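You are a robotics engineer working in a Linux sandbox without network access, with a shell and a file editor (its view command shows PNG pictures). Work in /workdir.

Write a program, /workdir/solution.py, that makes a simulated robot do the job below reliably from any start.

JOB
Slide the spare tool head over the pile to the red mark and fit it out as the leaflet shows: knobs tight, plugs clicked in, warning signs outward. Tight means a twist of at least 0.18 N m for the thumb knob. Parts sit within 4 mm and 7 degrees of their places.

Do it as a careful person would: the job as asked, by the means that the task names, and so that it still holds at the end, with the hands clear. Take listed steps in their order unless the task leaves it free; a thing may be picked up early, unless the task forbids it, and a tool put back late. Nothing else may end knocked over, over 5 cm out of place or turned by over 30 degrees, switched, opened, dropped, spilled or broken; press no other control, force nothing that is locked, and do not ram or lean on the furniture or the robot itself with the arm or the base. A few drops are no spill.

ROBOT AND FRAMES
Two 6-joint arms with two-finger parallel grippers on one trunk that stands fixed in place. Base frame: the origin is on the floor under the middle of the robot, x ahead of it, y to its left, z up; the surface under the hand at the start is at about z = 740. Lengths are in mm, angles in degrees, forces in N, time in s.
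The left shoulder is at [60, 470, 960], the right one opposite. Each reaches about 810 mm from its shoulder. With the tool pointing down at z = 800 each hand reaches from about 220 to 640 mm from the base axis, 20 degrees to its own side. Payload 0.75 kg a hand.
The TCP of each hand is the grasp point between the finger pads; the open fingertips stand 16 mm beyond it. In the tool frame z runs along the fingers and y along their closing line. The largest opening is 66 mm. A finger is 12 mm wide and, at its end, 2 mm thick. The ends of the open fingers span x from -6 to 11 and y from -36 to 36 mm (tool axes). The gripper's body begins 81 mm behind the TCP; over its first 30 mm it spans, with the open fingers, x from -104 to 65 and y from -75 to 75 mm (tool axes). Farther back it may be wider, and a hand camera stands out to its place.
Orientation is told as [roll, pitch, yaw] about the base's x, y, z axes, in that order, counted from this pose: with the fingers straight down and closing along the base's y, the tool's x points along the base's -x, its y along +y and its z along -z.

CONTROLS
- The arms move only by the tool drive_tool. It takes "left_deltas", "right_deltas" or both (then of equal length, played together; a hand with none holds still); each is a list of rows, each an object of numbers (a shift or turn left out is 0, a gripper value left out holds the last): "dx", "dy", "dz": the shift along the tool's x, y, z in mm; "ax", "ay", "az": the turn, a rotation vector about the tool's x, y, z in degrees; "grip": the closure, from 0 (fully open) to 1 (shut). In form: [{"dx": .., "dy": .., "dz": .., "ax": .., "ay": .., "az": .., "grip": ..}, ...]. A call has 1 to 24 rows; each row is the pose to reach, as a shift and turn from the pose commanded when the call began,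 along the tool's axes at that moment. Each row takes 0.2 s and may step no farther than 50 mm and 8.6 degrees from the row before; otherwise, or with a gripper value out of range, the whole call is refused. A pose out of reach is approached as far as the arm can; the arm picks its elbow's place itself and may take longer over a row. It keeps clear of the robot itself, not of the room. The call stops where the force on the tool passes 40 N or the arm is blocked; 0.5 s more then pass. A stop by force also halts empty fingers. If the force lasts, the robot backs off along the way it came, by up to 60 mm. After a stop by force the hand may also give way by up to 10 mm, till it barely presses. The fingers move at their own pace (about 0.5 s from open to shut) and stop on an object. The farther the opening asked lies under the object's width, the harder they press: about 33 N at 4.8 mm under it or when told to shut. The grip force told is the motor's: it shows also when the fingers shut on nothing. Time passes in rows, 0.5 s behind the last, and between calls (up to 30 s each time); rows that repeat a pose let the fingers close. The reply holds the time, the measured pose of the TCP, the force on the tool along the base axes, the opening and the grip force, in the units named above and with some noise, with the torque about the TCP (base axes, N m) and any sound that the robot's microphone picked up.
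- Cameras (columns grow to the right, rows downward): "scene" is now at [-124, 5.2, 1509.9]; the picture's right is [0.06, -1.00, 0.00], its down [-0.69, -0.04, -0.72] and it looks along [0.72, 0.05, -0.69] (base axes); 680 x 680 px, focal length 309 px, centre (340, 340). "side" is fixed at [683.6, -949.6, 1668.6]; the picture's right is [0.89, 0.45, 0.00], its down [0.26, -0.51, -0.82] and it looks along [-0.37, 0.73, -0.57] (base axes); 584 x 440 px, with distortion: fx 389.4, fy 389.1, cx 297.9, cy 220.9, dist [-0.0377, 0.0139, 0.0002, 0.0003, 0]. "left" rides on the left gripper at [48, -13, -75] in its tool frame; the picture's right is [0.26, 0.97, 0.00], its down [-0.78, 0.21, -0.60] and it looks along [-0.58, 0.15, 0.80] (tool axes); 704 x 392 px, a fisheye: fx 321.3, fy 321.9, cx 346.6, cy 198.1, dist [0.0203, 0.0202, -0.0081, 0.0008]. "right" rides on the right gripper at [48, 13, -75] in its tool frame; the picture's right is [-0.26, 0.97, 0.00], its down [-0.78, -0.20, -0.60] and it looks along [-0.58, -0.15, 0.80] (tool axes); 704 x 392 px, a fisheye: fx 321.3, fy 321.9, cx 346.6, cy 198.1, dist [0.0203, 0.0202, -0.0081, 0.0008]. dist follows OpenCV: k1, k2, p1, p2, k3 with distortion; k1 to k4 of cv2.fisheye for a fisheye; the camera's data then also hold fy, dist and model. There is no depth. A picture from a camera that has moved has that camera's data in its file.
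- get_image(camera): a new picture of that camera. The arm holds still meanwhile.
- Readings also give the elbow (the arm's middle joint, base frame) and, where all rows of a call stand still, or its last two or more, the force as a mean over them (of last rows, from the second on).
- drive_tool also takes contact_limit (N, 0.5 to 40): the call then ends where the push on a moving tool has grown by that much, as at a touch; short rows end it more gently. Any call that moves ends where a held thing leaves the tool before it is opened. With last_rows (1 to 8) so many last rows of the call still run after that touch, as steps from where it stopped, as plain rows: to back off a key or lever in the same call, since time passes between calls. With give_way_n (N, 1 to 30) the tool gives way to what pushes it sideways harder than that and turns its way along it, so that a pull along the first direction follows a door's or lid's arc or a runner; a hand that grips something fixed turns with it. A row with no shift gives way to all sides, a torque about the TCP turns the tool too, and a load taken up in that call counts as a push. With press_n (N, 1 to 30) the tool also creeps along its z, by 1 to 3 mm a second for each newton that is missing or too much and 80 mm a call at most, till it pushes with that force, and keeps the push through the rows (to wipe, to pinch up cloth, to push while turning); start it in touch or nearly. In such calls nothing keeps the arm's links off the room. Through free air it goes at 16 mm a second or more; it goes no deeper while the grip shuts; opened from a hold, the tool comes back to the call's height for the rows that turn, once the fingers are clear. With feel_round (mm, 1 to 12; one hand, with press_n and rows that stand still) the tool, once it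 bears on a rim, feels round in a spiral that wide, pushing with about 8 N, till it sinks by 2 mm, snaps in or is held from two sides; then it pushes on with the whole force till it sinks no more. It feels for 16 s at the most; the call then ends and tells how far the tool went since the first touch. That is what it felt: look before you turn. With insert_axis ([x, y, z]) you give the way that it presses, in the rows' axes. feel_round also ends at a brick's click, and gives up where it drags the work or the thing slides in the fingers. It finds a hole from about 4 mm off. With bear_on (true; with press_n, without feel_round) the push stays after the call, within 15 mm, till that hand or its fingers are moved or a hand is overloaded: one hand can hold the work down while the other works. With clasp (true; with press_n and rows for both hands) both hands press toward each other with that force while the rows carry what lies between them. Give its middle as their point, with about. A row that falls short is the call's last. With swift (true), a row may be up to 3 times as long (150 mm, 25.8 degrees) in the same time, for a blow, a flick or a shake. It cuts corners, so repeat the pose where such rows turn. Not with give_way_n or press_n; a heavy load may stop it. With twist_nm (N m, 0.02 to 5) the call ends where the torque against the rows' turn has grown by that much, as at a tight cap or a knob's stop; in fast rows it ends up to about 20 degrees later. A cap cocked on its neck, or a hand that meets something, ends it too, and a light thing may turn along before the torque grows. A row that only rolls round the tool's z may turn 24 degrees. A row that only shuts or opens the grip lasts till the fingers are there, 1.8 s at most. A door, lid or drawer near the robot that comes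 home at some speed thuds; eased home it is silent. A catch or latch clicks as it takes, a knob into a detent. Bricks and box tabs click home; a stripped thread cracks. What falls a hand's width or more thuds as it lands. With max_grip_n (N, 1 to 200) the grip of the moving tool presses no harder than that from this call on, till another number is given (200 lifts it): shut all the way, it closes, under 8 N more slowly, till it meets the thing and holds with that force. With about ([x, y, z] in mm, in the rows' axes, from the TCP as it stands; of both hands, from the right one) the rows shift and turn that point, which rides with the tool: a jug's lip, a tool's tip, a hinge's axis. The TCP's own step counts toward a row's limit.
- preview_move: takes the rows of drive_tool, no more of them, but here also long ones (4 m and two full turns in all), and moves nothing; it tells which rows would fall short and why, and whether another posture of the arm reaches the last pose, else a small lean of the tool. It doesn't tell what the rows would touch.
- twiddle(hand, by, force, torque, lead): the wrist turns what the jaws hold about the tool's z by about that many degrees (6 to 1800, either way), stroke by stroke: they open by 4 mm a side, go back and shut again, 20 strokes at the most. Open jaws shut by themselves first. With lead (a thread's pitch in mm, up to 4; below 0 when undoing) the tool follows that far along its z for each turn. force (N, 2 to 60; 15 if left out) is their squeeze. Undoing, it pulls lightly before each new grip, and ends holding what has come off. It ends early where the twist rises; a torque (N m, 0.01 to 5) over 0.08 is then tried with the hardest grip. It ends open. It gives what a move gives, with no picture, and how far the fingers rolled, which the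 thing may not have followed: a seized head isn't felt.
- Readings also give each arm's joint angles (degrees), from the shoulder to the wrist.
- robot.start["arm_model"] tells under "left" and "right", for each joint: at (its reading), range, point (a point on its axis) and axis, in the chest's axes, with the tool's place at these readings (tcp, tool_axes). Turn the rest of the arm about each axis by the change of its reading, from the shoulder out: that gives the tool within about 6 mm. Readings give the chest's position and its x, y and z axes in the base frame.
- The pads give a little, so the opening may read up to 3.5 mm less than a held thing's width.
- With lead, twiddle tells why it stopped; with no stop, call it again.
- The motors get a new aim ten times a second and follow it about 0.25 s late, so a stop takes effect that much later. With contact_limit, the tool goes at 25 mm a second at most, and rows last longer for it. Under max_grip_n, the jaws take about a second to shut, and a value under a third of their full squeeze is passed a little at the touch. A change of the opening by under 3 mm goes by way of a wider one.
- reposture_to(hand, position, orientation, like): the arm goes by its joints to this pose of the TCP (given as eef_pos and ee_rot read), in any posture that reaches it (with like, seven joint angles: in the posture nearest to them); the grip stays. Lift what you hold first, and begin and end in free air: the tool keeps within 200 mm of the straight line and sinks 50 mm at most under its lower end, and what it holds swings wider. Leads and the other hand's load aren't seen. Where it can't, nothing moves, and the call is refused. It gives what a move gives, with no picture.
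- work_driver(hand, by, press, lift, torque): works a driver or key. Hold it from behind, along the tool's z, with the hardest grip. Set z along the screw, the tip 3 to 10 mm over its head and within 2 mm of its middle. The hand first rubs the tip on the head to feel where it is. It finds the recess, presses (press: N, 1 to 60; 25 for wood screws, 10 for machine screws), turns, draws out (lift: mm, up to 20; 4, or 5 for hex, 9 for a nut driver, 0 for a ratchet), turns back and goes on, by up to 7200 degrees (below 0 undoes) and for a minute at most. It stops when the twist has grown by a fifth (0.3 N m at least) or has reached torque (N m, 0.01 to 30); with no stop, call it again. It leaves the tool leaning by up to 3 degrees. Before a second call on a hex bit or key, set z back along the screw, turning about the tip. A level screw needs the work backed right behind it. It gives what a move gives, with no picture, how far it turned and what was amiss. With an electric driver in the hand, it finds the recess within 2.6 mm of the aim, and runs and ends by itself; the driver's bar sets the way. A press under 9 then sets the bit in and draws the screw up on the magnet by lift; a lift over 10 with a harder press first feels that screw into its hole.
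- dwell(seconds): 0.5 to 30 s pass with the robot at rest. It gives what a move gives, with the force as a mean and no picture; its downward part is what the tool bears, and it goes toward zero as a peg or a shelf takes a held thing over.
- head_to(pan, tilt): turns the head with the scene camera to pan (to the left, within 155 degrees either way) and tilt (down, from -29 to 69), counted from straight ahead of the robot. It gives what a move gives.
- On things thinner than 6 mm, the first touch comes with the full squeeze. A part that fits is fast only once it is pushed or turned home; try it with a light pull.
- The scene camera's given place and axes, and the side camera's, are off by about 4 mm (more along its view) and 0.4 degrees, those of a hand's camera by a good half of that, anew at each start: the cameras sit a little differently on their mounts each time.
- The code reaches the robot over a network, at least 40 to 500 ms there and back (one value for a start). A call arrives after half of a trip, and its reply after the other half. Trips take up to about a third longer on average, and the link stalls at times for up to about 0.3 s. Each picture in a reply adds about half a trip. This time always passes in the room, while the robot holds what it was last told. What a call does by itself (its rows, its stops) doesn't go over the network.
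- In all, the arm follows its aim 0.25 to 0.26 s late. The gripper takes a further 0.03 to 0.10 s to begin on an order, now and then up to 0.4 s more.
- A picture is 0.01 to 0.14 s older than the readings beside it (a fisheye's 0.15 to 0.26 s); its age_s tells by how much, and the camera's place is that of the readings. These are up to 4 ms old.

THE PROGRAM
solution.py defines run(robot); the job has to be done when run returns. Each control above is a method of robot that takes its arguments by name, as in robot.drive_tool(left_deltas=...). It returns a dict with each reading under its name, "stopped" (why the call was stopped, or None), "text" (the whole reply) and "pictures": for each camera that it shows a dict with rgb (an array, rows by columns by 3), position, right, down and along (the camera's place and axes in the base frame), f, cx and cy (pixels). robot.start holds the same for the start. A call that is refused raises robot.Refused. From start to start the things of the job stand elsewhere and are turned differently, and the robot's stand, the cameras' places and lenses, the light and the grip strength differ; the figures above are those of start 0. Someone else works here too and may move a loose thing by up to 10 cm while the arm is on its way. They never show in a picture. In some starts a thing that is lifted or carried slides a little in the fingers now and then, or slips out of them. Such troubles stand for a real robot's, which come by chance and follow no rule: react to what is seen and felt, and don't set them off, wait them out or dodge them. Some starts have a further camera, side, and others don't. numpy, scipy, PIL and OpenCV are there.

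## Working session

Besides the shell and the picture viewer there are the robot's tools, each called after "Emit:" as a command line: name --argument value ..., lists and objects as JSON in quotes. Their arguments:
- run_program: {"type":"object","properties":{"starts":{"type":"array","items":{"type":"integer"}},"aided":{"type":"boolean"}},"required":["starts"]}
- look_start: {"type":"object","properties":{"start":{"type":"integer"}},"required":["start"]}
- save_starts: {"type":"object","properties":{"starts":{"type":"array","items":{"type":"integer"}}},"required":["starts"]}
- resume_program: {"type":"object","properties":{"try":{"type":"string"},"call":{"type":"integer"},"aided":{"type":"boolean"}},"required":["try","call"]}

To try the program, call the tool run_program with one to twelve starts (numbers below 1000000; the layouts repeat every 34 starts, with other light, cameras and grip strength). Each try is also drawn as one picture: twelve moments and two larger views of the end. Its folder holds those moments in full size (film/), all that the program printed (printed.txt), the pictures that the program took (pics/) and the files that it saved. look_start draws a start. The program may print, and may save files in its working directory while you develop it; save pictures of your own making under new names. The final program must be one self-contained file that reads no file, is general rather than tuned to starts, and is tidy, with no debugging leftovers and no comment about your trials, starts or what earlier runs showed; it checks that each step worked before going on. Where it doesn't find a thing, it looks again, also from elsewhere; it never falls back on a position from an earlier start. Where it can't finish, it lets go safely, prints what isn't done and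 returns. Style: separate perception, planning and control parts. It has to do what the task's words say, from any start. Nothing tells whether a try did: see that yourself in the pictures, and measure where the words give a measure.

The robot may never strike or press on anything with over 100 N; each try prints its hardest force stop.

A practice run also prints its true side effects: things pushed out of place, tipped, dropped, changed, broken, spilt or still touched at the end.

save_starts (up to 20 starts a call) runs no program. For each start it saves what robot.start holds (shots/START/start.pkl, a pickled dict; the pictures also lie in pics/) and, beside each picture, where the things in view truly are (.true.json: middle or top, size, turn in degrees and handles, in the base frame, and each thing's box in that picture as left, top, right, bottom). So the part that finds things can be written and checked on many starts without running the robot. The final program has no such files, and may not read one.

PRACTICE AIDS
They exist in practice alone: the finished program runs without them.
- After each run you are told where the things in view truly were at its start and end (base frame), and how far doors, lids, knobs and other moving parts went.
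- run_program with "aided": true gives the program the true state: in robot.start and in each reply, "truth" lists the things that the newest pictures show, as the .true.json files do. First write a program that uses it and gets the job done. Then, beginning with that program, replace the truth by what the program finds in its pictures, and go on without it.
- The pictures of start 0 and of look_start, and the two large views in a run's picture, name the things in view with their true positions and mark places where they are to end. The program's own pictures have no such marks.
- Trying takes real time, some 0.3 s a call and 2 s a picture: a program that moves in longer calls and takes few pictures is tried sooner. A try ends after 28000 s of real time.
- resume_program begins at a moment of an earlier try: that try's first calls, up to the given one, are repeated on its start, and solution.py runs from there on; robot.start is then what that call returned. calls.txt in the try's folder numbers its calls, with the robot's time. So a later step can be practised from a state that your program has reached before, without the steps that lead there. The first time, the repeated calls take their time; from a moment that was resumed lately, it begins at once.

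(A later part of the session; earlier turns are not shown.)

```bash
cd /workdir; cat src/70_hand.py
```

```text
# =============================================================================
# Control: a hand that looks, takes, carries and fits parts
# =============================================================================

SEEN = 0.35                 # the least share of a part's edges that a picture has to bear out
BITING, TIGHT = 0.2, 0.29   # N m that the wrist reads, its own friction included, as a knob seats and once it is tight
SEARCH = vec(*[radius * rot_z(angle)[:, 0] for radius, count in ((0.0, 2), (1.0, 6), (2.0, 9))
               for angle in np.arange(count) * 360 / count])     # where a hole is tried, from where it is seen


class Lost(Trouble):
    """A part is not where it was believed."""

    def __init__(self, part, how):
        super().__init__(f"the {part.kind.name} {how}")
        self.part = part


class Hand(Arm):
    """An arm with its camera and planner, and the part that it holds.

    A place is given as a function that tells its pose, since seats ride with the head.
    """

    def __init__(self, robot, side, bench):
        super().__init__(robot, side)
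        self.bench, self.planner = bench, Planner(side, self.calibration, bench)
        self.part, self.hold = None, None       # the held part and its pose in the tool's frame
        self.grasp, self.held_width = 0, 0.0

    # -- looking and moving about ------------------------------------------------

    def look(self):
        """Take a picture, and learn from the fixture in it where the hand and the head truly are."""
        self._follow()
        view, bench = self.picture(), self.bench
        start, doubt = view.pose, self.calibration.doubt(self.joints)
        view.fit = fit_camera(view, bench.fixture(), bench.part_things(), doubt)
        shift = head_shift(view, bench.head, bench.things()[1:])
        if shift:
            bench.move_head(shift)
            view.pose = start
            view.fit = fit_camera(view, bench.fixture(), bench.part_things(), doubt)
        if view.fit:
            self.calibration.learn(self.joints, view.pose, view.fit.covariance)
            self.drift = view.pose @ inverse(self.calibration.camera(self.joints))
        return view

    def _follow(self):
        if self.part:
            self.part.pose = self.tool @ self.hold

    def drive(self, aims, **options):
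        done = super().drive(aims, **options)
        self._follow()
        if self.part and self.width < self.held_width - min(3.0, 0.6 * self.held_width):
            part, self.part = self.part, None
            raise Lost(part, f"slipped out of the {self.side} hand")
        return done

    @property
    def shape(self):
        return hand_at(self.side, self.tool, self.width)

    def go(self, goal, obstacles=()):
        """Travel to a pose by a clear way."""
        if self.adrift:
            self.anchor(self.tool)
        load = apply(self.hold, self.part.kind.skin) if self.part else None
        route = self.planner.route(self.tool, goal, self.width, [*self.bench.things(self.part), *obstacles], load)
        if norm(goal[:3, 3] - self.tool[:3, 3]) > 60:
            self.drift = np.eye(4)
        if not self.travel(route, pace=25 if self.part else 45):
            raise Trouble(f"the {self.side} hand was stopped on its way")

    def look_from(self, tool):
        """Look, with the fingers open, from a pose or from as near to it as the hand gets."""
        self.set_opening(OPENING)
        with contextlib.suppress(Trouble):
            self.go(tool)
        return self.look()

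    @property
    def rest(self):
        return self.bench.base @ pose((330, self.outward * 500, 1060), leaning(self.outward * 5, 10))

    def park(self, obstacles=()):
        if norm(self.tool[:3, 3] - self.rest[:3, 3]) > 40:
            self.go(self.rest, obstacles)

    def back_off(self, stance, fence=False):
        """Let go without strain, and draw the open hand away.

        fence: the fingers first open just a little, so that a part cannot topple as it comes to rest.
        """
        self.press(0 * UP, 2)
        self.part = None
        if fence:
            self.set_opening(min(self.width + 5.5, stance.opening))
        self.set_opening(stance.opening)
        self.line(shifted(self.tool, stance.way_out))

    # -- the head ------------------------------------------------------------------

    def slide(self, stance):
        """Take the head's red handle and move it along its rails to the mark."""
        self.set_opening(stance.opening)
        self.go(stance.outside)
        self.look()
        handle = apply(stance.tool, PINCH)
        handle[1] = apply(self.bench.head, HANDLE)[1]
        self.line(shifted(stance.tool, handle - apply(stance.tool, PINCH)))
        self.settle(handle, PINCH, vec(1, 1, 3))
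        self.set_opening(0, 20)
        start = apply(self.tool, PINCH)
        self.settle(start + (0, self.bench.head_miss, 0), PINCH, vec(3, 0.4, 3))
        self.bench.move_head((apply(self.tool, PINCH) - start)[1])
        self.back_off(stance)
        self.look()

    # -- taking ----------------------------------------------------------------------

    @contextlib.contextmanager
    def _around(self, part, stance):
        """Bring the open fingers around a part. They leave it again if there is trouble."""
        self.set_opening(stance.opening)
        self.go(stance.outside)
        grasp = inverse(part.pose) @ stance.tool
        self._sight(part, 3.0)
        self.line(part.pose @ grasp)
        try:
            self._sight(part, 1.5)
            self.settle(apply(part.pose @ grasp, PINCH), PINCH, vec(0.7, 0.7, 1.2))
            yield
        except Trouble:
            self.back_off(stance)
            raise

    def take(self, part, transfer):
        """Pinch the part and lift it."""
        with self._around(part, transfer.take):
            flat = part.kind.topples and self._lowest(transfer.take.tool) < 4.0
            if flat:        # it is pinched with the fingertips bearing lightly on the table
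                self.glide(-(self._lowest(self.tool) + 2.0) * UP, pace=2.5)
                self.touch_down(9)
            low, depth = self.tool, self.bench.depth(part.kind, part.pose)
            before = self._grip(part, transfer, 0 if flat else 3 + max(0.0, depth))
            if not self._rise(low[2, 3] + max(LIFT, depth + 18)):
                self.line(low)
                raise Lost(part, "is stuck")
        turned = norm(twist_between(before, self.hold)[3:]) > 5
        self.watch_hold(*[before, blend(before, self.hold, 0.5)] * turned)

    def take_over(self, giver, transfer):
        """Pinch the part that the other hand holds out. That one then lets go, and goes to its rest."""
        part, stance = giver.part, transfer.take
        grasp = part.kind.grasps[transfer.grasp]
        bite = FINGERTIP - apply(inverse(grasp), part.kind.sites[transfer.grasp])[2]
        grasp = grasp @ pose(max(0.0, 4.5 - bite) * UP)
        self.set_opening(stance.opening)
        self.go(stance.outside, giver.shape)
        try:
            for back, doubt in ((35, 5.0), (12, 2.0), (0, 1.5)):
                self.line(part.pose @ grasp @ pose(-back * UP))
                where, fit = fit_offered(self.picture(), part, giver.shape, doubt)
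                if fit.support < SEEN:
                    raise Trouble(f"the {self.side} hand does not make out the {part.kind.name} held out to it")
                part.pose = where
            across = self.tool[:3, 1]       # the shutting fingers may push it into the other hand, but not out of it
            self.settle(apply(part.pose @ grasp, PINCH) - across * (across @ giver.tool[:3, 2]), PINCH, vec(1, 1, 1))
            self._grip(part, transfer)
        except Trouble:
            self.back_off(stance)
            self.park(giver.shape)
            raise
        giver.part = None
        if self.adrift:
            giver.command, giver.adrift = giver.read_tool, True
        giver.back_off(transfer.offer.put)
        giver.park(self.shape)
        self.watch_hold()

    def _lowest(self, tool):
        return apply(tool, finger_skins(self.width))[:, 2].min()

    def _grip(self, part, transfer, rise=0.0):
        """Shut the fingers on a part, and return its pose in the tool's frame as it was before.

        A part that is askew to them is first raised by rise, to turn to the pads.
        """
        before = inverse(self.tool) @ part.pose
        width, widest = part.kind.widths[transfer.grasp], transfer.take.width + 4
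        self.set_opening(0, 5)
        if rise and width + 0.6 < self.width < widest:
            self.glide(rise * UP)
            for squeeze in (8, 12, 18):
                self.set_opening(0, squeeze)
        self.set_opening(0, 200)
        if not max(1.0, width - 4) < self.width < widest:
            raise Lost(part, "was missed by the fingers")
        self.part, self.hold = part, centred(before, part.kind, transfer.grasp)
        self.grasp, self.held_width = transfer.grasp, min(self.width, width - 1)
        return before

    def _rise(self, height):
        """Lift the hand, making up for the sag under its load. False if it is held down."""
        self.glide((height - self.tool[2, 3]) * UP)
        if self.tool[2, 3] < height - 8:
            self.glide(min(15.0, height - self.tool[2, 3]) * UP)
        return self.tool[2, 3] > height - 14

    def _sight(self, part, doubt):
        """See where the part is now, unless something hides it from here."""
        where, fit = fit_standing(self.look(), part, self.bench.things(part), doubt)
        if fit.count >= 15:
            if fit.support < SEEN:
                raise Lost(part, "is not where it was")
            part.pose = where

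    def watch_hold(self, *guesses):
        """See how the part lies between the fingers."""
        view, things = self.look(), self.bench.things(self.part)
        hold, fit = max((fit_held(view, self.part.kind, guess, things) for guess in (self.hold, *guesses)),
                        key=lambda pair: pair[1].support)
        if fit.support > SEEN:
            self.hold = hold
        self._follow()

    # -- putting ---------------------------------------------------------------------

    def bring(self, place, tool, height):
        """Carry the part till it hangs straight, at a height over its place. False if it will not."""
        kind = self.part.kind
        for _ in range(5):
            goal = shifted(holding(kind, place(), self.hold, tool), height * UP)
            miss = twist_between(self.tool, goal)
            if (angle_between(goal[:3, 2], tool[:3, 2]) > 25 or self.planner.strain(goal, 1.1) == np.inf
                    or min(self.planner.room(goal, self.width, self.bench.things(self.part))) < 1):
                return False
            if norm(miss[:3]) > 30:
                self.go(goal)
            elif norm(miss[3:] * (1, 1, 2 if kind is GUARD else 1)) > 1.2:
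                self.line(goal)
            else:
                return True
            self.watch_hold()
        return norm(miss[3:]) < 2.5

    def tip_miss(self, place):
        """Where the held part's tip is, from where it is to end."""
        tip = self.part.kind.tip
        return apply(self.tool @ self.hold, tip) - apply(place(), tip)

    def height_over(self, place):
        """How far the held part has still to sink, at the end that is higher."""
        toes = self.part.kind.toes
        return (apply(self.tool @ self.hold, toes) - apply(place(), toes))[:, 2].max()

    def shift_tip(self, place, offset, pace=5):
        self.glide(offset - self.tip_miss(place), apply(self.hold, self.part.kind.tip), pace)

    def settle_tip(self, place, offset, slack=0.35):
        tip = self.part.kind.tip
        self.settle(apply(place(), tip) + offset, apply(self.hold, tip), vec(slack, slack, 1.2))

    def stand(self, spot, stance):
        """Stand or lay the part on the table, as straight as its hold allows."""
        part = self.part
        if not self.bring(lambda: spot, stance.tool, 12):
            self.go(shifted(stance.tool, 20 * UP))
            self.watch_hold()
        for height in (4.5, 1.7):
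            lowest = min(apply(part.pose, part.kind.skin)[:, 2].min(), self._lowest(self.tool) + 1.0)
            self.settle(apply(self.tool, PINCH) + (height - lowest) * UP, PINCH, vec(3, 3, 0.8))
        self.back_off(stance, fence=True)
        if spot[2, 2] > 0.9:
            part.pose = pose(part.pose[:3, 3] * (1, 1, 0), aligning(part.pose[:3, 2], UP) @ part.pose[:3, :3])
        else:
            part.pose = self.bench.settled(part.kind, part.pose, 0)

    def hold_out(self, place):
        """Bring the part to a pose in the air, for the other hand."""
        self.go(place @ inverse(self.hold))
        self.watch_hold()

    def raise_clear(self):
        """Raise the held part clear of the head."""
        self.line(shifted(self.tool, np.clip(PLATE_TOP + 25 - self.part.pose[2, 3], 15, 90) * UP))
        self.watch_hold()

    def _enter(self, place, stance):
        """Set the part's tip into its hole, or onto its stud. Returns the offset that did it.

        The hold is judged beforehand, where the tip does not merge with the hole's wall.
        """
        kind = self.part.kind
        depth = min(5.0, kind.entry - kind.short + 1)

        def before():
            return shifted(place() @ kind.slant, kind.lead_in)

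        for attempt, aside in enumerate(SEARCH * vec(0.6, 2.3, 0) if kind is GUARD else SEARCH):
            if attempt:
                self.shift_tip(place, kind.high * UP + kind.lead_in + aside)
                self.watch_hold()
            if not self.bring(before, stance.tool, kind.high):
                raise Trouble(f"the {kind.name} has slid too far in the fingers")
            over = (kind.entry + 3) * UP + aside
            self.settle_tip(place, over)
            self.look()
            self.settle_tip(place, over)
            self.shift_tip(place, (kind.entry - depth) * UP + aside, pace=2.5)
            self.watch_hold()
            if self.height_over(place) < kind.entry - depth / 2:
                return self.tip_miss(place) * (1, 1, 0)
            self.shift_tip(place, over + UP)
        raise Trouble(f"the {kind.name} did not go in")

    def fit(self, seat, stance):
        """Put the held part into one of its seats on the head, and let it go."""
        part, kind = self.part, self.part.kind

        def place():
            return self.bench.seat(kind, seat)

        try:
            self._insert(place, stance)
        except Lost:
            if norm((part.pose - place())[:2, 3]) > 6:      # else it may have slid into its seat
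                self.back_off(stance)
                raise
        self.back_off(stance)
        part.pose, part.seat, part.fast = shifted(place(), kind.bite * UP * (not self.clicked)), seat, self.clicked

    def _insert(self, place, stance):
        kind = self.part.kind
        for _ in range(3):
            self.clicked = False
            aside = self._enter(place, stance)
            if self._push_home(place, aside):
                return
            self.shift_tip(place, kind.high * UP + aside)
            self.watch_hold()
        raise Trouble(f"the {kind.name} did not go home")

    def _push_home(self, place, aside):
        """Lower the part that has entered. True once it has clicked in, or is deep enough to be let go.

        Fingers that are nearly level would slide off a plug as they press. It is let go, to be taken anew.
        """
        kind = self.part.kind
        while self.tip_miss(place)[2] > kind.short + 1.5 and not self.clicked:
            height = self.tip_miss(place)[2]
            self.shift_tip(place, max(kind.short, height - 15) * UP + aside)
            if self.tip_miss(place)[2] > height - 1:
                break
        if kind is GUARD:       # it swings in the fingers where one end is held up
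            self.watch_hold()
        if not kind.clicks:
            return self.height_over(place) < kind.short + 4
        if angle_between(self.tool[:3, 2], -UP) > 66:
            return self.tip_miss(place)[2] < kind.entry / 2
        return self._click()

    def _click(self):
        for force in (6, 12, 18, 24):
            if not self.clicked:
                self.press(-force * UP)
        return self.clicked

    def press_in(self, plug, transfer):
        """Take a plug that stands loose in its hole, and press it home. Its height will show if that has worked."""
        with self._around(plug, transfer.take):
            self.clicked = False
            self._grip(plug, transfer)
            self._click()
        self.back_off(transfer.take)
        plug.pose, plug.fast = self.bench.seat(plug.kind, plug.seat), True

    def square(self, separator, stance):
        """Push a separator's web flat against the plate's edge, which turns it straight."""
        self.set_opening(2)
        self.go(stance.outside)
        self.look()
        self.line(stance.tool)
        self.settle(apply(stance.tool, PINCH), PINCH, vec(2, 1, 1.5))
        x, _, z = apply(inverse(separator.pose) @ self.tool, finger_skins(self.width)).T
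        self.glide(vec(WEB_FLUSH - x[z < SEPARATOR.height].max(), 0, 0), pace=2.5)
        self.press(vec(3, 0, 0))
        self.line(stance.tool)
        self.line(stance.outside)

    def sweep(self, plan):
        """Draw the held guard along the lane behind the frame."""
        for _ in range(2):
            way_in, way_out, cost = plan.path(self.hold)
            if cost == np.inf:
                raise Trouble("the sucker guard has slid too far in the fingers")
            self.go(way_in[0])
            self.watch_hold()
        self.travel(way_in, pace=12)
        self.look()
        self.travel(way_out, pace=3)

    # -- tightening ------------------------------------------------------------------

    def tighten(self, knob, stroke):
        """Turn a knob down its stud, stroke by stroke, till it takes the twist."""
        planned, middle, twists = knob.pose[:3, 3].copy(), len(stroke.tools) // 2, []

        def path():
            return pose(knob.pose[:3, 3] - planned) @ stroke.tools

        self.set_opening(stroke.OPENING)
        self.go(shifted(path()[middle], 25 * UP))
        self.look()
        self.line(path()[middle])
        try:
            self.travel(path()[middle::-1], swift=True)
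            for _ in range(3 + int(3000 / stroke.sweep)):
                self._sight_knob(knob)
                knob.fast = self._stroke(knob, path(), stroke, twists)
                self.set_opening(stroke.OPENING)
                if knob.fast:
                    return
                self.travel(path()[::-1], swift=True)
            raise Trouble("a thumb knob did not come tight")
        finally:
            self.set_opening(stroke.OPENING)
            self.line(shifted(self.tool, 30 * UP))

    def _sight_knob(self, knob):
        where, fit = fit_seated(self.look(), knob, self.bench.things(knob))
        height = where[2, 3] - self.bench.seat(KNOB, knob.seat)[2, 3]
        if fit.support > SEEN and -1.5 < height < THREAD + 3:
            knob.pose[2, 3] = where[2, 3]

    def _stroke(self, knob, tools, stroke, twists):
        """Grip the knob and turn it along the poses. True once the twists that it took are those of a tight knob."""
        axis = PINCH * (0, 0, 1)
        self.settle(apply(tools[0], axis), axis, vec(0.6, 0.6, 1.2))
        self.set_opening(0, 200)
        if abs(self.width - KNOB.widths[0]) > 4.5:
            raise Lost(knob, "is not on its stud")
        room = max(0.0, knob.pose[2, 3] - self.bench.seat(KNOB, knob.seat)[2, 3])
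        sinks = np.minimum(np.arange(len(tools)) * stroke.STEP / 360 * KNOB_PITCH, room)
        knob.pose[2, 3] -= sinks[-1]
        helix = [shifted(tool, -sink * UP) for tool, sink in zip(tools, sinks)]
        done = 1
        while done < len(helix):
            count = 1 if twists else 3 if room - sinks[done] < 1.3 else 16
            self.travel(helix[done:done + count], force=-2 * UP)
            done += count
            if self.twist > BITING and room < 2.5:
                twists.append(self.twist)
            highest = np.sort(twists)[::-1]
            if highest[:2].sum() / 2 > TIGHT + 0.06 or highest[:5].sum() / 5 > TIGHT:
                return True
        return False
```

```bash
cd /workdir; cat src/44_parts_seen.py src/52_sweeping.py; cat e1.py; cat dev.py
```

```text
# =============================================================================
# Perception: the pose of a part that is roughly known
# =============================================================================

def fit_thing(view, thing, screens, freedom, pivot, trials=()):
    """Fit a body's pose to the view, starting also from the likeliest of some trial twists.

    Returns the pose and its fit.
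    """
    body, where = thing
    starts = [where]
    points, tangents = visible_edges(view, [thing], screens)
    if len(trials) and len(points) >= 8:
        motions = np.array([nudged(np.eye(4), twist, pivot) for twist in trials])
        turns = np.swapaxes(motions[:, :3, :3], 1, 2)
        pixels, normals = edge_normals(view, points @ turns + motions[:, None, :3, 3], tangents @ turns)
        scores = edge_agreement(view, pixels, normals, 1.2).mean(1)
        while len(starts) < 4:
            best = scores.argmax()
            starts.append(motions[best] @ where)
            scores[np.linalg.norm(pixels - pixels[best], axis=2).mean(1) < 4] = -1
    found = []
    for start in starts:
        for reaches in ((4, 3, 2), (2, 1.5, 1.5)):
            fit = fit_edges(view, *visible_edges(view, [(body, start)], screens), pivot, freedom, reaches)
            start = fit.motion @ start
        found.append((start, fit))
    merits = [fit.support * min(1.0, fit.count / 60) + 0.06 * (k == 0) for k, (_, fit) in enumerate(found)]
    return found[int(np.argmax(merits))]


def twist_grid(*axes):
    """All sums of steps along some twists, each given as (twist of one step, steps either way)."""
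    ranges = [[k * np.asarray(twist, float) for k in range(-count, count + 1)] for twist, count in axes]
    return np.array([sum(steps) for steps in itertools.product(*ranges)])


def fit_standing(view, part, screens, doubt):
    """The pose of a part that rests on something, within doubt mm of where it is believed.

    A part that stands is taken to stand square, unless it is seen to lean or to hang on an edge.
    """
    x, y, z, roll, pitch, yaw = np.eye(6)
    shifts, screens = [(x * doubt / 3, 5), (y * doubt / 3, 5)], screens + view.fingers()

    def fitted(rise, tilt, axes):
        freedom = np.diag([doubt, doubt, rise, tilt, tilt, 3.0 if part.shows_yaw else 0.01])
        trials = twist_grid(*shifts, *axes, *[(4 * yaw, 1)] * part.shows_yaw)
        return fit_thing(view, part.thing, screens, freedom, part.middle, trials)

    if not part.upright:
        return fitted(1.0, 2.0, [])
    where, fit = fitted(0.4, 0.5, [])
    if fit.support < 0.5 and part.kind.clicks:
        perched = fitted(2.0, 4.0, [(2.5 * z, 1), (5 * roll, 1), (5 * pitch, 1)])
        if perched[1].support > fit.support + 0.12:
            return perched
    return nudged(part.pose, twist_between(part.pose, where) * (1, 1, 0, 0, 0, 1), part.pose[:3, 3]), fit


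def fit_held(view, kind, hold, screens):
    """The pose in the tool's frame of a part between the fingers, which may have slid or swung."""
    tool = view.tool
    axes = np.kron(np.eye(2), tool[:3, :3])
    freedom = axes @ np.diag([2, 0.5, 2, 2, 5, 2])
    for slide, swing in ((3, 3), (7, 9)):
        trials = twist_grid((1.2 * axes[:, 0], slide), (1.5 * axes[:, 2], slide), (3 * axes[:, 4], swing))
        where, fit = fit_thing(view, (kind.held_body, tool @ hold), screens + view.fingers(), freedom,
                               apply(tool, PINCH), trials)
        if fit.support > 0.5:
            break
    return inverse(tool) @ where, fit


def fit_offered(view, part, screens, doubt):
    """The pose of a part that the other hand holds out, within doubt mm of where it is believed."""
    trials = twist_grid(*[(step * doubt / 3, 4) for step in np.eye(6)[:3]])
    return fit_thing(view, part.thing, screens + view.fingers(), np.diag([doubt] * 3 + [2.0] * 3), part.middle, trials)


def fit_seated(view, part, screens):
    """The pose of a part in or over its seat."""
    _, _, z, roll, _, yaw = np.eye(6)
    freedom = np.diag([0.6, 0.6, 4, 2, 2, 0.01 if part.kind.round else 3.0])
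    axes = [(1.5 * z, 8)] + [(4 * yaw, 2)] * (not part.kind.round) + [(4.5 * roll, 2)] * (part.kind is GUARD)
    pivot = apply(part.pose, part.kind.tip)
    return fit_thing(view, part.thing, screens + view.fingers(), freedom, pivot, twist_grid(*axes))


# =============================================================================
# Planning: sweeping a part out from behind the frame, where no finger gets at it
# =============================================================================


def along_lane(points, side):
    """How far out the points are toward one side's end of the lane."""
    return (points[..., 1] + TRAVEL / 2) * outward(side)


def in_lane(part):
    """Whether a part is behind the frame or the racks."""
    return LANE_XS[0] < part.middle[0] < LANE_XS[1] + 10 and abs(along_lane(part.middle, "left")) < RACKS_END


def sweep_end(part, side):
    """How far out a sweep is to bring a part: past the racks, or at first, if it is tall, just past the frame."""
    tall = part.kind is SEPARATOR and along_lane(part.middle, side) < LANE_END - 35
    return LANE_END + 15 if tall else RACKS_END + 30


def ahead_in_lane(bench, part, side):
    """The other parts that a sweep to this side would meet."""
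    return [other for other in bench.parts if other is not part and in_lane(other)
            and along_lane(part.middle, side) - 60 < along_lane(other.middle, side) < sweep_end(part, side) + 60]


class Relief:
    """The height of the table and of some things on it, with a margin about them."""

    CELL, CORNER, SHAPE = 2.0, vec(-150, -560), (240, 550)

    def __init__(self, things, margin):
        cells = np.indices(self.SHAPE).reshape(2, -1).T * self.CELL + self.CORNER
        eye, heights = 1e6 * UP, np.full(len(cells), margin)
        rays = np.c_[cells, 0 * heights] - eye
        for body, where in things:
            entries = body.entries(apply(inverse(where), eye), rays @ where[:3, :3], margin)
            heights = np.maximum(heights, eye[2] * (1 - entries.min(0)))
        self.heights = cv2.dilate(heights.reshape(self.SHAPE), np.ones((1, 7)))

    def lifts(self, points):
        """How far each set of points has to rise to be clear."""
        cells = np.rint((points[..., :2] - self.CORNER) / self.CELL).astype(int).clip(0, np.array(self.SHAPE) - 1)
        return (self.heights[cells[..., 0], cells[..., 1]] - points[..., 2]).max(-1)


class Sweep:
    """One arm's ways to draw the guard, hanging from its fingers, along the lane and past a part.

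    It serves as a station for the guard, whose stance is where the hand comes to the lane's end.
    """

    STEP, OVER = 16.0, 85.0         # between the poses; the guard's height on its way in and out
    BEST_X = 132.0                  # where a part is most easily taken, once it is past the frame

    def __init__(self, planner, part, guard):
        bench, self.planner, self.side = planner.bench, planner, planner.side
        self.relief = Relief(bench.things(guard, part, *ahead_in_lane(bench, part, self.side)) + [bench.leaflet], 3.5)
        skin = apply(part.pose, part.kind.skin)
        self.marks = np.arange(along_lane(skin, self.side).min() - 8, sweep_end(part, self.side) - 8, self.STEP)
        self.x, self.height = part.middle[0], skin[:, 2].max()
        ahead, sense = heading(part.middle - planner.calibration.shoulder), outward(self.side)
        self.tools = np.array([pose(rotation=leaning(ahead + sense * aside, lean) @ rot_z(sense * roll))
                               for aside in range(-30, 61, 10) for lean in range(20, 66, 5)
                               for roll in range(-50, 21, 10)])
        self.floor = np.where(np.abs(GUARD.sites[:, 1]) > 40, 0.0, np.inf)
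        self._stances = {}

    def stance(self, grasp):
        if grasp not in self._stances:
            self._stances[grasp] = Stance()
            if self.floor[grasp] < np.inf:
                way_in, _, self.floor[grasp] = self.path(inverse(GUARD.grasps[grasp]))
                self._stances[grasp] = Stance(way_in[0], cost=self.floor[grasp])
        return self._stances[grasp]

    def path(self, hold):
        """The hand's poses with this hold, in over the part and out low behind it, and their cost."""
        sense, turned = outward(self.side), self.tools[:, :3, :3].swapaxes(1, 2)
        plate, faces = apply(hold, GUARD.body.points) @ turned, turned[:, 1] * sense
        edge = apply(hold, [(0, -45 * np.sign(inverse(hold)[1, 3]), z) for z in (0, GUARD.height)]) @ turned
        points = np.concatenate([plate, np.vstack([finger_skins(4), PALM_SKINS[self.side]]) @ turned], 1)
        bottoms = plate[..., 2].min(1)
        fronts = np.where(plate[..., 2] < bottoms[:, None] + self.height - 10, plate[..., 1] * sense, -np.inf).max(1)
        slants = 4 * np.abs(faces[:, 2]) + np.ptp(edge[..., 2], axis=1) / 10

        def placed(mark, aside, chosen, coarseness):
            """The poses, low and raised, of some turns of the hand at a mark, and their costs."""
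            lows = self.tools[chosen]
            lows[:, 0, 3] = x + aside - edge[chosen, :, 0].mean(1)
            lows[:, 1, 3] = (mark - fronts[chosen]) * sense - TRAVEL / 2
            lows[:, 2, 3] = self.relief.lifts(points[chosen, ::coarseness] + lows[:, None, :3, 3])
            highs = lows.copy()
            highs[:, 2, 3] = np.maximum(lows[:, 2, 3], self.OVER - bottoms[chosen])
            strains = self.planner.strain(lows) + self.planner.strain(highs)
            heights = lows[:, 2, 3] + edge[chosen, :, 2].mean(1)
            steering = 14 * np.abs(faces[chosen, 0] - np.clip((self.BEST_X - x) / 50, -0.45, 0))
            return lows, highs, heights / 3 + abs(aside) / 8 + slants[chosen] + steering + strains / 4

        steps, changes, x = [], np.zeros(len(turned)), self.x
        for mark in self.marks:
            options = []
            for aside in (-6, 0, 6, 12, 18):
                chosen = np.argsort(placed(mark, aside, np.arange(len(turned)), 9)[2] + changes)[:30]
                options += zip(*placed(mark, aside, chosen, 1), changes[chosen])
            step = min(options, key=lambda option: option[2] + option[3])
            if step[2] == np.inf and mark > LANE_END + 45 and len(steps) > 3:
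                break
            steps.append(step)
            x += self.STEP * steps[-1][0][0, 1] * sense     # the part goes the way that the guard faces
            changes = 5 * Rotation.from_matrix(turned @ steps[-1][0][:3, :3]).magnitude()
        lows, highs, costs, _ = zip(*steps)
        return highs[::-1], [*lows, lows[-2], highs[-2]], max(costs) + len(steps) / 10


def plan_sweep(planners, part):
    """For a part in the lane: the guard, the transfers that bring it there, and the sweep. Or None."""
    guards = planners[0].bench.loose(GUARD)
    if guards and in_lane(part) and part is not guards[0]:
        sweeps = [Sweep(planner, part, guards[0]) for planner in planners]
        transfers, cost = Delivery(planners, guards[0]).upright(sweeps)
        if cost < np.inf:
            return guards[0], transfers, sweeps[SIDES.index(transfers[-1].side)]
    return None
# experiment harness (dev only)
import os,pickle,sys,time,traceback
sys.path.insert(0,'/workdir')
from lay import ab
np.set_printoptions(suppress=True,precision=2,linewidth=170)
N=[0]; _log=open('log.txt','w')
def log(*a): print(*a,file=_log,flush=True)
def f2(x): return '['+' '.join(f'{v:.1f}' for v in np.ravel(x))+']'
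def snd(r): return [l[:200] for l in r['text'].split('\n') if l and not l.startswith(('left_','right_','time_s','chest','head pan','stops so far','left joints','right joints'))]
def save(v,tag,**extra):
    os.makedirs('cap',exist_ok=True); N[0]+=1
    pickle.dump(dict(rgb=v.rgb,focal=v.focal,centre=v.centre,warp=v.warp,pose=v.pose,mount=v.mount,width=v.width,head=JOB[0].bench.head[1,3],**extra),open(f'cap/{N[0]:03d}_{tag}.pkl','wb')); return N[0]
def wrap_(owner,name,after=None,before=None):
    f=getattr(owner,name) if not isinstance(owner,dict) else owner[name]
    def g(*a,**k):
        if before: before(*a,**k)
        r=f(*a,**k)
        if after: after(r,*a,**k)
        return r
    if isinstance(owner,dict): owner[name]=g
    else: setattr(owner,name,g)
G=globals(); JOB=[None]; T0=time.time(); _print=print
def print(*a,**k):
    if 'file' not in k: log('>>>',*a)
    _print(*a,**k)
def now(): return max(h.reading['time_s'] for h in JOB[0].hands.values())
def _held(r,v,kind,hold,screens):
    h,f=r; p=pose(apply(inverse(hold),PINCH)); n=save(v,'held',kind=kind.name,where=v.tool@h)
    log(f'   [{n}] held',f2(twist_between(hold@p,h@p)),round(f.support,2),f.count,'cam',v.fit and round(v.fit.support,2),'w',v.width)
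wrap_(G,'fit_held',_held)
def _stand(r,v,part,screens,*x,**k):
    w,f=r; n=save(v,'pre',kind=part.kind.name,where=w); log(f'   [{n}] pre',f2(twist_between(part.pose,w)),round(f.support,2),f.count,'cam',v.fit and (round(v.fit.support,2),v.fit.count))
wrap_(G,'fit_standing',_stand)
def _drive(r,a,*x,**k):
    s=snd(a.reading)
    if s: log('   !',a.side,a.reading['time_s'],s)
wrap_(Arm,'drive',_drive)
wrap_(Hand,'shift_tip',lambda r,a,place,off,*x,**k: log('   tip to',f2(off),f2(a.tip_miss(place)),a.read('wrist_force')))
wrap_(Hand,'settle_tip',lambda r,a,place,off,*x,**k: log('   settle',f2(off),f2(a.tip_miss(place)-off)))
def _seated(r,v,part,screens):
    w,f=r; n=save(v,'seated',kind=part.kind.name,where=w); log(f'   [{n}] seated',ab[part.kind.name],f2(twist_between(part.pose,w)),'z',round(w[2,3],1),round(f.support,2),f.count,'cam',v.fit and round(v.fit.support,2))
wrap_(G,'fit_seated',_seated)
wrap_(Bench,'move_head',lambda r,b,d:log('   HEAD moved',round(d,1),'to',round(b.head[1,3],1)))
wrap_(Arm,'press',lambda r,a,F,*x:norm(F) and log('   press',F[2],a.read('wrist_force'),f2(a.tool[:3,3])))
wrap_(Arm,'travel',lambda r,a,T,force=0*UP,**k:norm(force) and log('    twist',round(a.twist,2),a.read('wrist_force'),a.width,a.read('finger_force')))
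wrap_(Job,'__init__',lambda r,j,robot:JOB.__setitem__(0,j))
wrap_(Job,'locate',lambda r,j:log('located',j.busy.side,now(),f2(j.bench.base[:3,3])))
wrap_(Job,'calibrate',lambda V,j,h:log('cal',h.side,[v.fit and round(v.fit.support,2) for v in V],f2(h.calibration.errors[:6])))
wrap_(Survey,'add',lambda r,s,v:save(v,'sv',fit=v.fit and v.fit.support))
wrap_(Job,'search',lambda r,j,s,w:log('== searched',len(s.views),N[0],now(),' '.join(ab[p.kind.name]+f2(p.pose[:3,3].round()).replace('.0','')+'L'*int(p.pose[2,2]<.9) for p in j.bench.parts if p.seat is None),'missing',[ab[k.name] for k in KINDS if j.bench.missing(k)]))
def _offered(r,v,part,screens,*x):
    w,f=r; n=save(v,'offer',kind=part.kind.name,where=w); log(f'   [{n}] offered',f2(twist_between(part.pose@pose(GUARD.middle),w@pose(GUARD.middle))),round(f.support,2),f.count)
wrap_(G,'fit_offered',_offered)
wrap_(Hand,'_grip',lambda r,a,*x:log('   grip',a.side,a.width,a.read('finger_force'),a.read('wrist_force')))
def _st(s): return 'held' if s.tool is None else f"{angle_between(s.tool[:3,2],-UP):.0f}/{heading(-s.tool[:2,0]):.0f}"
SEAT=[0,1]
wrap_(Job,'deliver',before=lambda j,part,seat,ts:SEAT.__setitem__(slice(0,2),[seat,len(ts)]))
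wrap_(Job,'fetch',before=lambda j,part,g,ts,sw:SEAT.__setitem__(slice(0,2),['F',len(ts)]))
wrap_(Job,'handling',before=lambda j,part,t:log('==',ab[part.kind.name],SEAT[0],t.side,SEAT[1],'g',t.grasp,_st(t.take),_st(t.put),'cost',round(t.cost,1),'t',now()))
wrap_(Arm,'set_opening',lambda r,a,w,sq=None:sq and sq<200 and log('   squeeze',sq,a.width))
def _sweep(hand,plan):
    log('== sweep 0',hand.side,'1 t',now()); tr=hand.travel
    def travel(T,pace=45,**k):
        if pace!=3: return tr(T,pace=pace,**k)
        for i in range(0,len(T),2):
            ok=tr(T[i:i+2],pace=pace,**k); v=hand.picture(); n=save(v,'sweep',kind=GUARD.name,where=hand.part.pose)
            log(f'   [{n}] sweep',f2(twist_between(T[i:i+2][-1],hand.tool)),f2(hand.part.middle),'low',round(apply(hand.part.pose,GUARD.skin)[:,2].min(),1),hand.read('wrist_force'))
        return ok
    hand.travel=travel
    try: _sw(hand,plan)
    finally: del hand.travel
_sw=Hand.sweep; Hand.sweep=_sweep
wrap_(Hand,'press_in',before=lambda a,p,t:log('== pressin 0',t.side,'1',_st(t.take),'t',now()))
wrap_(Hand,'tighten',before=lambda a,k,st:log('== tighten',st.side,st.lean,st.sweep,'t',now()))
wrap_(Hand,'slide',before=lambda a,st:log('== slide',a.side,_st(st),'t',now()))
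wrap_(Hand,'square',before=lambda a,p,st:log('== square 0',a.side,'1',_st(st),'t',now()))
TR={}
def _truth(v,a):
    T=a.robot.last.get('truth') or []
    h=[t for t in T if t['name']=='spare tool head']
    for t in T:
        if 'centre' not in t or t['name']=='spare tool head': continue
        c=np.array(t['centre'],float); old=TR.setdefault(t['name'],[])
        if not any(norm(c-o)<4 for o in old):
            near=any(H.part and norm(apply(H.bench.base,c)-H.part.middle)<25 for H in JOB[0].hands.values())
            if not near and now()>150: log('   TRUTH',t['name'],apply(a.bench.base,c).round(),t.get('tilt'))
            old.append(c)
wrap_(Arm,'picture',_truth)
class Spy:
    def __init__(s,r): s._r=r; s.last={}
    def __getattr__(s,n): return getattr(s._r,n)
    def get_image(s,**k): s.last=s._r.get_image(**k); return s.last
_run=run
def run(robot):
    try: _run(Spy(robot))
    except Exception: log(traceback.format_exc())
    log('real time',round(time.time()-T0),'robot',now(),'MB',__import__('resource').getrusage(0).ru_maxrss//1024,'cpu',round(time.process_time()))
import build,pickle,os,sys,time,glob,json
build.load(globals())
from zoom import zoom
from mont import mont
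np.set_printoptions(suppress=True,precision=2,linewidth=170)
R0=np.diag([-1.,1,-1])
def cap(f):
    d=pickle.load(open(f,'rb')); v=View(d['pic']); v.state=d['state']; v.side=d['side']; v.truth=d.get('truth'); v.width=v.state[v.side+'_width']
    v.rtool=pose(v.state[v.side+'_eef_pos'],Rotation.from_euler('xyz',v.state[v.side+'_ee_rot'],degrees=True).as_matrix()@R0)
    v.mount=inverse(v.rtool)@v.read_pose; v.name=os.path.basename(f)[:-4]
    return v
def overlay(v,sets,box=(0,0,704,392),s=2,gam=.7,flip=True,step=0):
    box=[int(b) for b in box]; box=[max(box[0],0),max(box[1],0),min(box[2],704),min(box[3],392)]
    im=zoom(v.rgb,box,s,gam,step)
    for P,c in zip(sets,[(0,255,0),(255,0,255),(0,0,255),(255,255,0),(0,255,255)]*9):
        for u in (v.project(P) if P.shape[-1]==3 else P): cv2.circle(im,tuple(((u-box[:2]+.5)*s*16-8).astype(int)),int(12 if s<3 else 16 if s<5 else 28),c,-1,cv2.LINE_AA,4)
    return np.ascontiguousarray(im[::-1,::-1]) if flip else im
def around(v,P,m=15):
    u=v.project(P); return (*(u.min(0)-m),*(u.max(0)+m))
def sheet(ims,dst='v/a.png',cols=2): mont(ims,dst,cols,1,1)
def load(f):
    d=pickle.load(open(f,'rb')); P=d['pose']
    v=View(dict(rgb=d['rgb'],f=d['focal'][0],fy=d['focal'][1],cx=d['centre'][0],cy=d['centre'][1],dist=d['warp'],right=P[:3,0],down=P[:3,1],along=P[:3,2],position=P[:3,3]),d['width']); v.mount=d['mount']; v.d=d; v.name=os.path.basename(f)[:-4]; return v
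def caps(run,pat=''): return [load(f) for f in sorted(glob.glob(f'runs/{run}*/cap/*{pat}*.pkl'))]
BYNAME={k.name:k for k in KINDS}
def show(run,nums,s=1,cols=2,box=None,head=-40,dst='v/a.png',fix=True):
    ims=[]
    for v in caps(run):
        if int(v.name[:3]) not in nums: continue
        sets=[np.zeros((0,3))]*2
        th=[(BYNAME[v.d['kind']].body,v.d['where'])] if 'kind' in v.d else []
        if fix: sets=[visible_edges(v,[(HEAD,pose((0,head,0)))],v.fingers()+th)[0],visible_edges(v,[(FRAME,np.eye(4)),(RACKS,np.eye(4))],v.fingers()+th+[(HEAD,pose((0,head,0)))])[0]]
        if th: sets.append(visible_edges(v,th,v.fingers())[0])
        im=overlay(v,sets,box or (0,0,704,392),s=s); cv2.putText(im,v.name,(5,18),0,.6,(0,255,255),2); ims.append(im)
    sheet(ims,dst,cols)
```

```bash
cd /workdir; grep -n "^==\|>>>\|TRUTH\|offered" runs/049_start45/log.txt | awk -F: '$1>300' | cut -c1-260 | head -150
```

```text
319:   TRUTH sheet separator [-90.  49.  65.] 0
320:   TRUTH sheet separator [ -89. -123.   66.] 0
321:   TRUTH blower nozzle [-70. -58.  97.] 1
322:   TRUTH thumb knob [ -70. -122.  115.] 0
323:   TRUTH thumb knob [-71.  50. 114.] 0
324:   TRUTH vacuum valve [ 34. -66. 111.] 0
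327:== slide left 50/-40 t 1297.6
330:   TRUTH blower nozzle [-70. -63.  97.] 0
331:== sg F left 1 g 140 47/43 45/-8 cost 34.9 t 1315.9
332:== sg F right 1 g 10 42/86 33/67 cost 34.9 t 1315.9
344:   [153] offered [-1.8 -3.5 -2.1 -0.2 0.3 -0.7] 0.84 56
345:   [154] offered [0.3 0.7 1.2 -0.1 -0.0 -0.1] 0.91 41
346:   [155] offered [-0.1 0.0 0.3 -0.1 0.2 -0.0] 0.91 41
350:== sweep 0 left 1 t 1403.7
353:   TRUTH blower nozzle [125. 125.   5.] 76
355:   TRUTH blower nozzle [124. 129.   4.] 90
369:== sg F right 1 g 193 59/8 0/45 cost 11.5 t 1487.8
370:== sg F left 1 g 140 held 40/-153 cost 11.5 t 1487.8
372:   [174] offered [0.3 2.3 3.3 -0.1 0.4 0.3] 0.97 154
373:   [175] offered [-0.2 -0.0 -0.4 0.6 0.0 -0.3] 0.92 154
374:   [176] offered [-0.1 -0.1 0.2 0.3 -0.0 -0.0] 0.93 154
379:   TRUTH sucker guard [-186. -156.   -0.] 90
380:== searched 6 184 1602.3 rg[5 -310 0] rg[5 -400 0] sg[-158 -172 3]L bn[139 105 7]L missing []
381:== sg F left 1 g 144 44/-12 45/-6 cost 31.7 t 1602.3
382:== sg F right 1 g 193 1/45 46/14 cost 31.7 t 1602.3
390:   [189] offered [-1.7 0.4 -1.7 1.9 0.2 0.2] 0.77 90
391:   [190] offered [0.0 0.1 0.8 0.5 -0.4 0.7] 0.49 77
392:   [191] offered [-0.6 0.3 0.3 0.3 0.0 -0.0] 0.41 72
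396:== sweep 0 left 1 t 1694.7
401:   TRUTH blower nozzle [118. 128.   4.] 90
414:== sg F right 1 g 193 46/14 0/45 cost 11.1 t 1775.5
415:== sg F left 1 g 144 held 44/-12 cost 11.1 t 1775.5
417:   [210] offered [-1.5 -0.0 -1.5 0.6 0.7 1.0] 0.95 140
418:   [211] offered [-0.5 -0.1 -0.3 0.3 -0.0 -0.1] 0.96 145
419:   [212] offered [-0.3 0.1 -0.4 0.2 0.0 0.1] 0.92 148
424:== searched 6 220 1887.5 rg[5 -310 0] rg[5 -400 0] sg[-159 -173 2]L bn[134 105 7]L missing []
425:== sg F left 1 g 144 44/-12 45/-6 cost 30.6 t 1887.5
426:== sg F right 1 g 193 1/45 46/14 cost 30.6 t 1887.5
434:   [225] offered [-1.4 2.5 1.8 2.1 0.1 0.7] 0.8 90
435:   [226] offered [1.1 -1.1 -1.3 0.7 -0.4 0.5] 0.53 80
436:   [227] offered [0.5 0.5 0.6 0.8 -0.3 0.7] 0.42 78
440:== sweep 0 left 1 t 1975.5
457:== sg F right 1 g 193 46/14 0/45 cost 11.1 t 2059.0
458:== sg F left 1 g 144 held 44/-12 cost 11.1 t 2059.0
460:   [246] offered [-1.2 0.7 -1.0 1.0 0.9 0.6] 0.94 145
461:   [247] offered [-0.1 0.1 -0.5 0.0 0.0 -0.1] 0.94 148
462:   [248] offered [-0.1 0.1 -0.5 -0.0 0.0 -0.0] 0.93 151
467:== searched 9 259 2203.6 rg[5 -310 0] rg[5 -400 0] sg[-159 -172 2]L bn[130 107 7]L missing []
468:== sg F left 1 g 144 44/-12 45/-6 cost 30.4 t 2203.6
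469:== sg F right 1 g 193 0/45 46/14 cost 30.4 t 2203.6
477:   [264] offered [-0.4 -1.4 -0.7 -0.8 -1.1 -0.1] 0.71 85
478:   [265] offered [-0.5 -0.1 -0.4 0.0 0.5 -0.4] 0.69 69
479:   [266] offered [0.1 -0.6 0.6 0.0 0.8 -0.8] 0.7 65
483:== sweep 0 left 1 t 2292.0
487:   TRUTH blower nozzle [112. 134.   4.] 90
489:   TRUTH blower nozzle [107. 134.   4.] 90
502:== sg F right 1 g 193 46/14 0/45 cost 11.1 t 2375.1
503:== sg F left 1 g 144 held 44/-12 cost 11.1 t 2375.1
505:   [285] offered [0.5 2.0 0.4 0.6 -3.8 4.3] 0.95 152
506:   [286] offered [0.1 -0.2 -0.4 -0.0 0.1 -0.0] 0.95 148
507:   [287] offered [-0.5 -0.3 -0.9 0.1 -0.0 -0.1] 0.92 151
512:== searched 6 295 2479.3 rg[5 -310 0] rg[5 -400 0] sg[-158 -173 2]L bn[118 112 9]L missing []
513:== sg F left 1 g 144 44/-12 45/-6 cost 32.1 t 2479.3
514:== sg F right 1 g 193 0/45 46/14 cost 32.1 t 2479.3
522:   [300] offered [-0.8 1.7 0.9 1.8 -0.4 0.4] 0.78 92
523:   [301] offered [0.8 0.5 1.2 0.9 0.1 0.6] 0.48 85
524:   [302] offered [0.3 0.2 0.2 1.1 -0.2 0.7] 0.45 81
528:== sweep 0 left 1 t 2568.3
545:== sg F right 1 g 193 46/14 0/45 cost 11.1 t 2650.0
546:== sg F left 1 g 144 held 44/-12 cost 11.1 t 2650.0
548:   [321] offered [0.1 1.3 0.9 0.9 0.4 0.6] 0.96 150
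549:   [322] offered [-0.2 0.0 -0.3 -0.0 -0.0 0.0] 0.95 151
550:   [323] offered [0.3 0.0 -0.4 0.1 0.0 -0.0] 0.94 149
555:== searched 12 337 2826.9 rg[5 -310 0] rg[5 -400 0] sg[-159 -170 2]L bn[118 112 7]L missing []
556:== sg F left 1 g 144 44/-12 45/-6 cost 31.9 t 2826.9
557:== sg F right 1 g 193 0/45 46/14 cost 31.9 t 2826.9
565:   [342] offered [-0.6 -0.9 -0.7 -0.9 -0.5 -0.5] 0.71 91
566:   [343] offered [0.1 -0.2 0.1 0.2 1.2 -0.8] 0.67 76
567:   [344] offered [-0.7 -0.1 0.2 0.1 0.6 -0.8] 0.68 70
571:== sweep 0 left 1 t 2907.8
588:== sg F right 1 g 193 46/14 0/45 cost 11.1 t 2989.2
589:== sg F left 1 g 144 held 44/-12 cost 11.1 t 2989.2
591:   [363] offered [-1.0 0.4 -1.3 0.8 0.3 1.3] 0.94 144
592:   [364] offered [-0.0 -0.4 -0.6 -0.1 -0.1 -0.2] 0.93 146
593:   [365] offered [-0.3 0.6 -0.2 0.3 0.2 0.2] 0.93 149
598:== searched 12 379 3162.5 rg[5 -310 0] rg[5 -400 0] sg[-159 -174 2]L bn[119 112 7]L missing []
599:== sg F left 1 g 144 44/-12 45/-6 cost 31.9 t 3162.5
600:== sg F right 1 g 193 0/45 46/14 cost 31.9 t 3162.5
608:   [384] offered [-0.5 -0.6 -0.2 -0.9 -0.8 -0.1] 0.73 96
609:   [385] offered [-0.5 -0.8 -0.3 -0.1 0.9 -0.7] 0.69 76
610:   [386] offered [-0.1 0.2 0.2 0.2 0.4 -0.6] 0.69 73
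614:== sweep 0 left 1 t 3248.4
631:== sg F right 1 g 193 46/14 0/45 cost 11.1 t 3329.9
632:== sg F left 1 g 144 held 44/-12 cost 11.1 t 3329.9
634:   [405] offered [-1.3 -0.1 -1.7 0.9 1.1 0.4] 0.94 141
635:   [406] offered [-0.2 0.3 -0.6 0.1 0.1 0.0] 0.94 146
636:   [407] offered [-0.1 -0.2 -0.1 0.1 -0.0 0.0] 0.94 148
641:== searched 12 421 3510.0 rg[5 -310 0] rg[5 -400 0] sg[-160 -174 3]L bn[120 112 7]L missing []
642:== sg F left 1 g 144 44/-12 45/-6 cost 31.7 t 3510.0
643:== sg F right 1 g 193 1/45 46/14 cost 31.7 t 3510.0
651:   [426] offered [-2.3 1.1 -1.2 2.0 -0.1 0.0] 0.81 91
652:   [427] offered [-1.1 -1.9 -1.1 0.0 0.3 0.5] 0.54 72
653:   [428] offered [-0.8 0.7 0.4 0.5 -0.2 0.1] 0.5 63
657:== sweep 0 left 1 t 3599.4
674:== sg F right 1 g 193 46/14 0/45 cost 11.1 t 3680.2
675:== sg F left 1 g 144 held 44/-12 cost 11.1 t 3680.2
677:   [447] offered [-1.0 0.3 -0.0 0.7 0.8 0.6] 0.96 139
678:   [448] offered [-0.2 -0.2 -0.1 0.4 0.2 0.1] 0.93 143
679:   [449] offered [-0.1 0.2 -0.3 0.1 -0.1 -0.1] 0.92 146
684:== searched 12 463 3853.7 rg[5 -310 0] rg[5 -400 0] sg[-160 -173 2]L bn[122 112 7]L missing []
685:== sg F left 1 g 144 44/-12 45/-6 cost 31.4 t 3853.7
686:== sg F right 1 g 193 0/45 46/14 cost 31.4 t 3853.7
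694:   [468] offered [-0.0 -1.3 -1.0 -1.0 -1.2 0.0] 0.72 95
695:   [469] offered [1.0 0.1 0.5 -0.1 -0.1 0.1] 0.63 76
696:   [470] offered [-0.1 -0.1 0.8 0.1 0.6 -0.7] 0.64 75
700:== sweep 0 left 1 t 3939.7
704:   TRUTH blower nozzle [110. 149.   4.] 90
706:   TRUTH blower nozzle [106. 179.   3.] 90
708:   TRUTH blower nozzle [102. 211.   3.] 90
710:   TRUTH blower nozzle [103. 237.   3.] 90
712:   TRUTH blower nozzle [102. 273.   3.] 90
714:   TRUTH blower nozzle [100. 302.   2.] 90
716:   TRUTH blower nozzle [ 98. 334.   2.] 90
718:   TRUTH blower nozzle [ 92. 368.   2.] 90
720:   TRUTH blower nozzle [ 90. 404.   2.] 90
722:   TRUTH blower nozzle [ 88. 436.   2.] 90
724:   TRUTH blower nozzle [ 87. 450.   1.] 90
728:== sg F right 1 g 193 46/14 0/45 cost 11.1 t 4021.6
729:== sg F left 1 g 144 held 44/-12 cost 11.1 t 4021.6
731:   [489] offered [-0.1 0.6 0.1 0.6 -0.8 1.8] 0.93 147
732:   [490] offered [-0.2 0.2 -0.6 0.2 0.1 0.1] 0.95 147
733:   [491] offered [-0.0 0.1 0.0 0.0 -0.1 -0.1] 0.94 151
738:== searched 3 496 4106.7 rg[5 -310 0] rg[5 -400 0] sg[-159 -174 2]L bn[101 428 9]L missing []
739:== bn 1 left 1 g 33 39/104 60/10 cost 14.1 t 4106.7
773:   TRUTH blower nozzle [-70. -18.  97.] 1
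775:== sg 0 left 1 g 109 50/-9 50/-90 cost 19.6 t 4181.8
776:== sg 0 right 1 g 196 0/45 40/-51 cost 19.6 t 4181.8
783:>>> Trying again: the sucker guard is stuck.
784:   TRUTH sucker guard [-190. -159.   -0.] 90
785:== searched 3 515 4229.8 rg[5 -310 0] rg[5 -400 0] sg[-161 -176 2]L missing []
786:== sg 0 left 1 g 137 50/-9 50/-90 cost 20.4 t 4229.8
787:== sg 0 right 1 g 193 0/45 40/-51 cost 20.4 t 4229.8
795:   [520] offered [0.1 -1.9 -1.6 1.4 0.9 0.3] 0.79 152
796:   [521] offered [-0.1 1.2 1.1 -0.4 0.6 -0.0] 0.52 124
797:   [522] offered [0.2 -0.0 0.1 -0.3 -0.3 0.1] 0.43 126
815:>>> Trying again: the sucker guard has slid too far in the fingers.
817:== sg 0 right 1 g 181 33/113 0/45 cost 11.2 t 4313.6
818:== sg 0 left 1 g 137 held 59/-24 cost 11.2 t 4313.6
820:   [535] offered [0.2 6.6 7.3 -2.4 -3.7 2.6] 0.21 168
821:>>> Trying again: the right hand does not make out the sucker guard held out to it.
```

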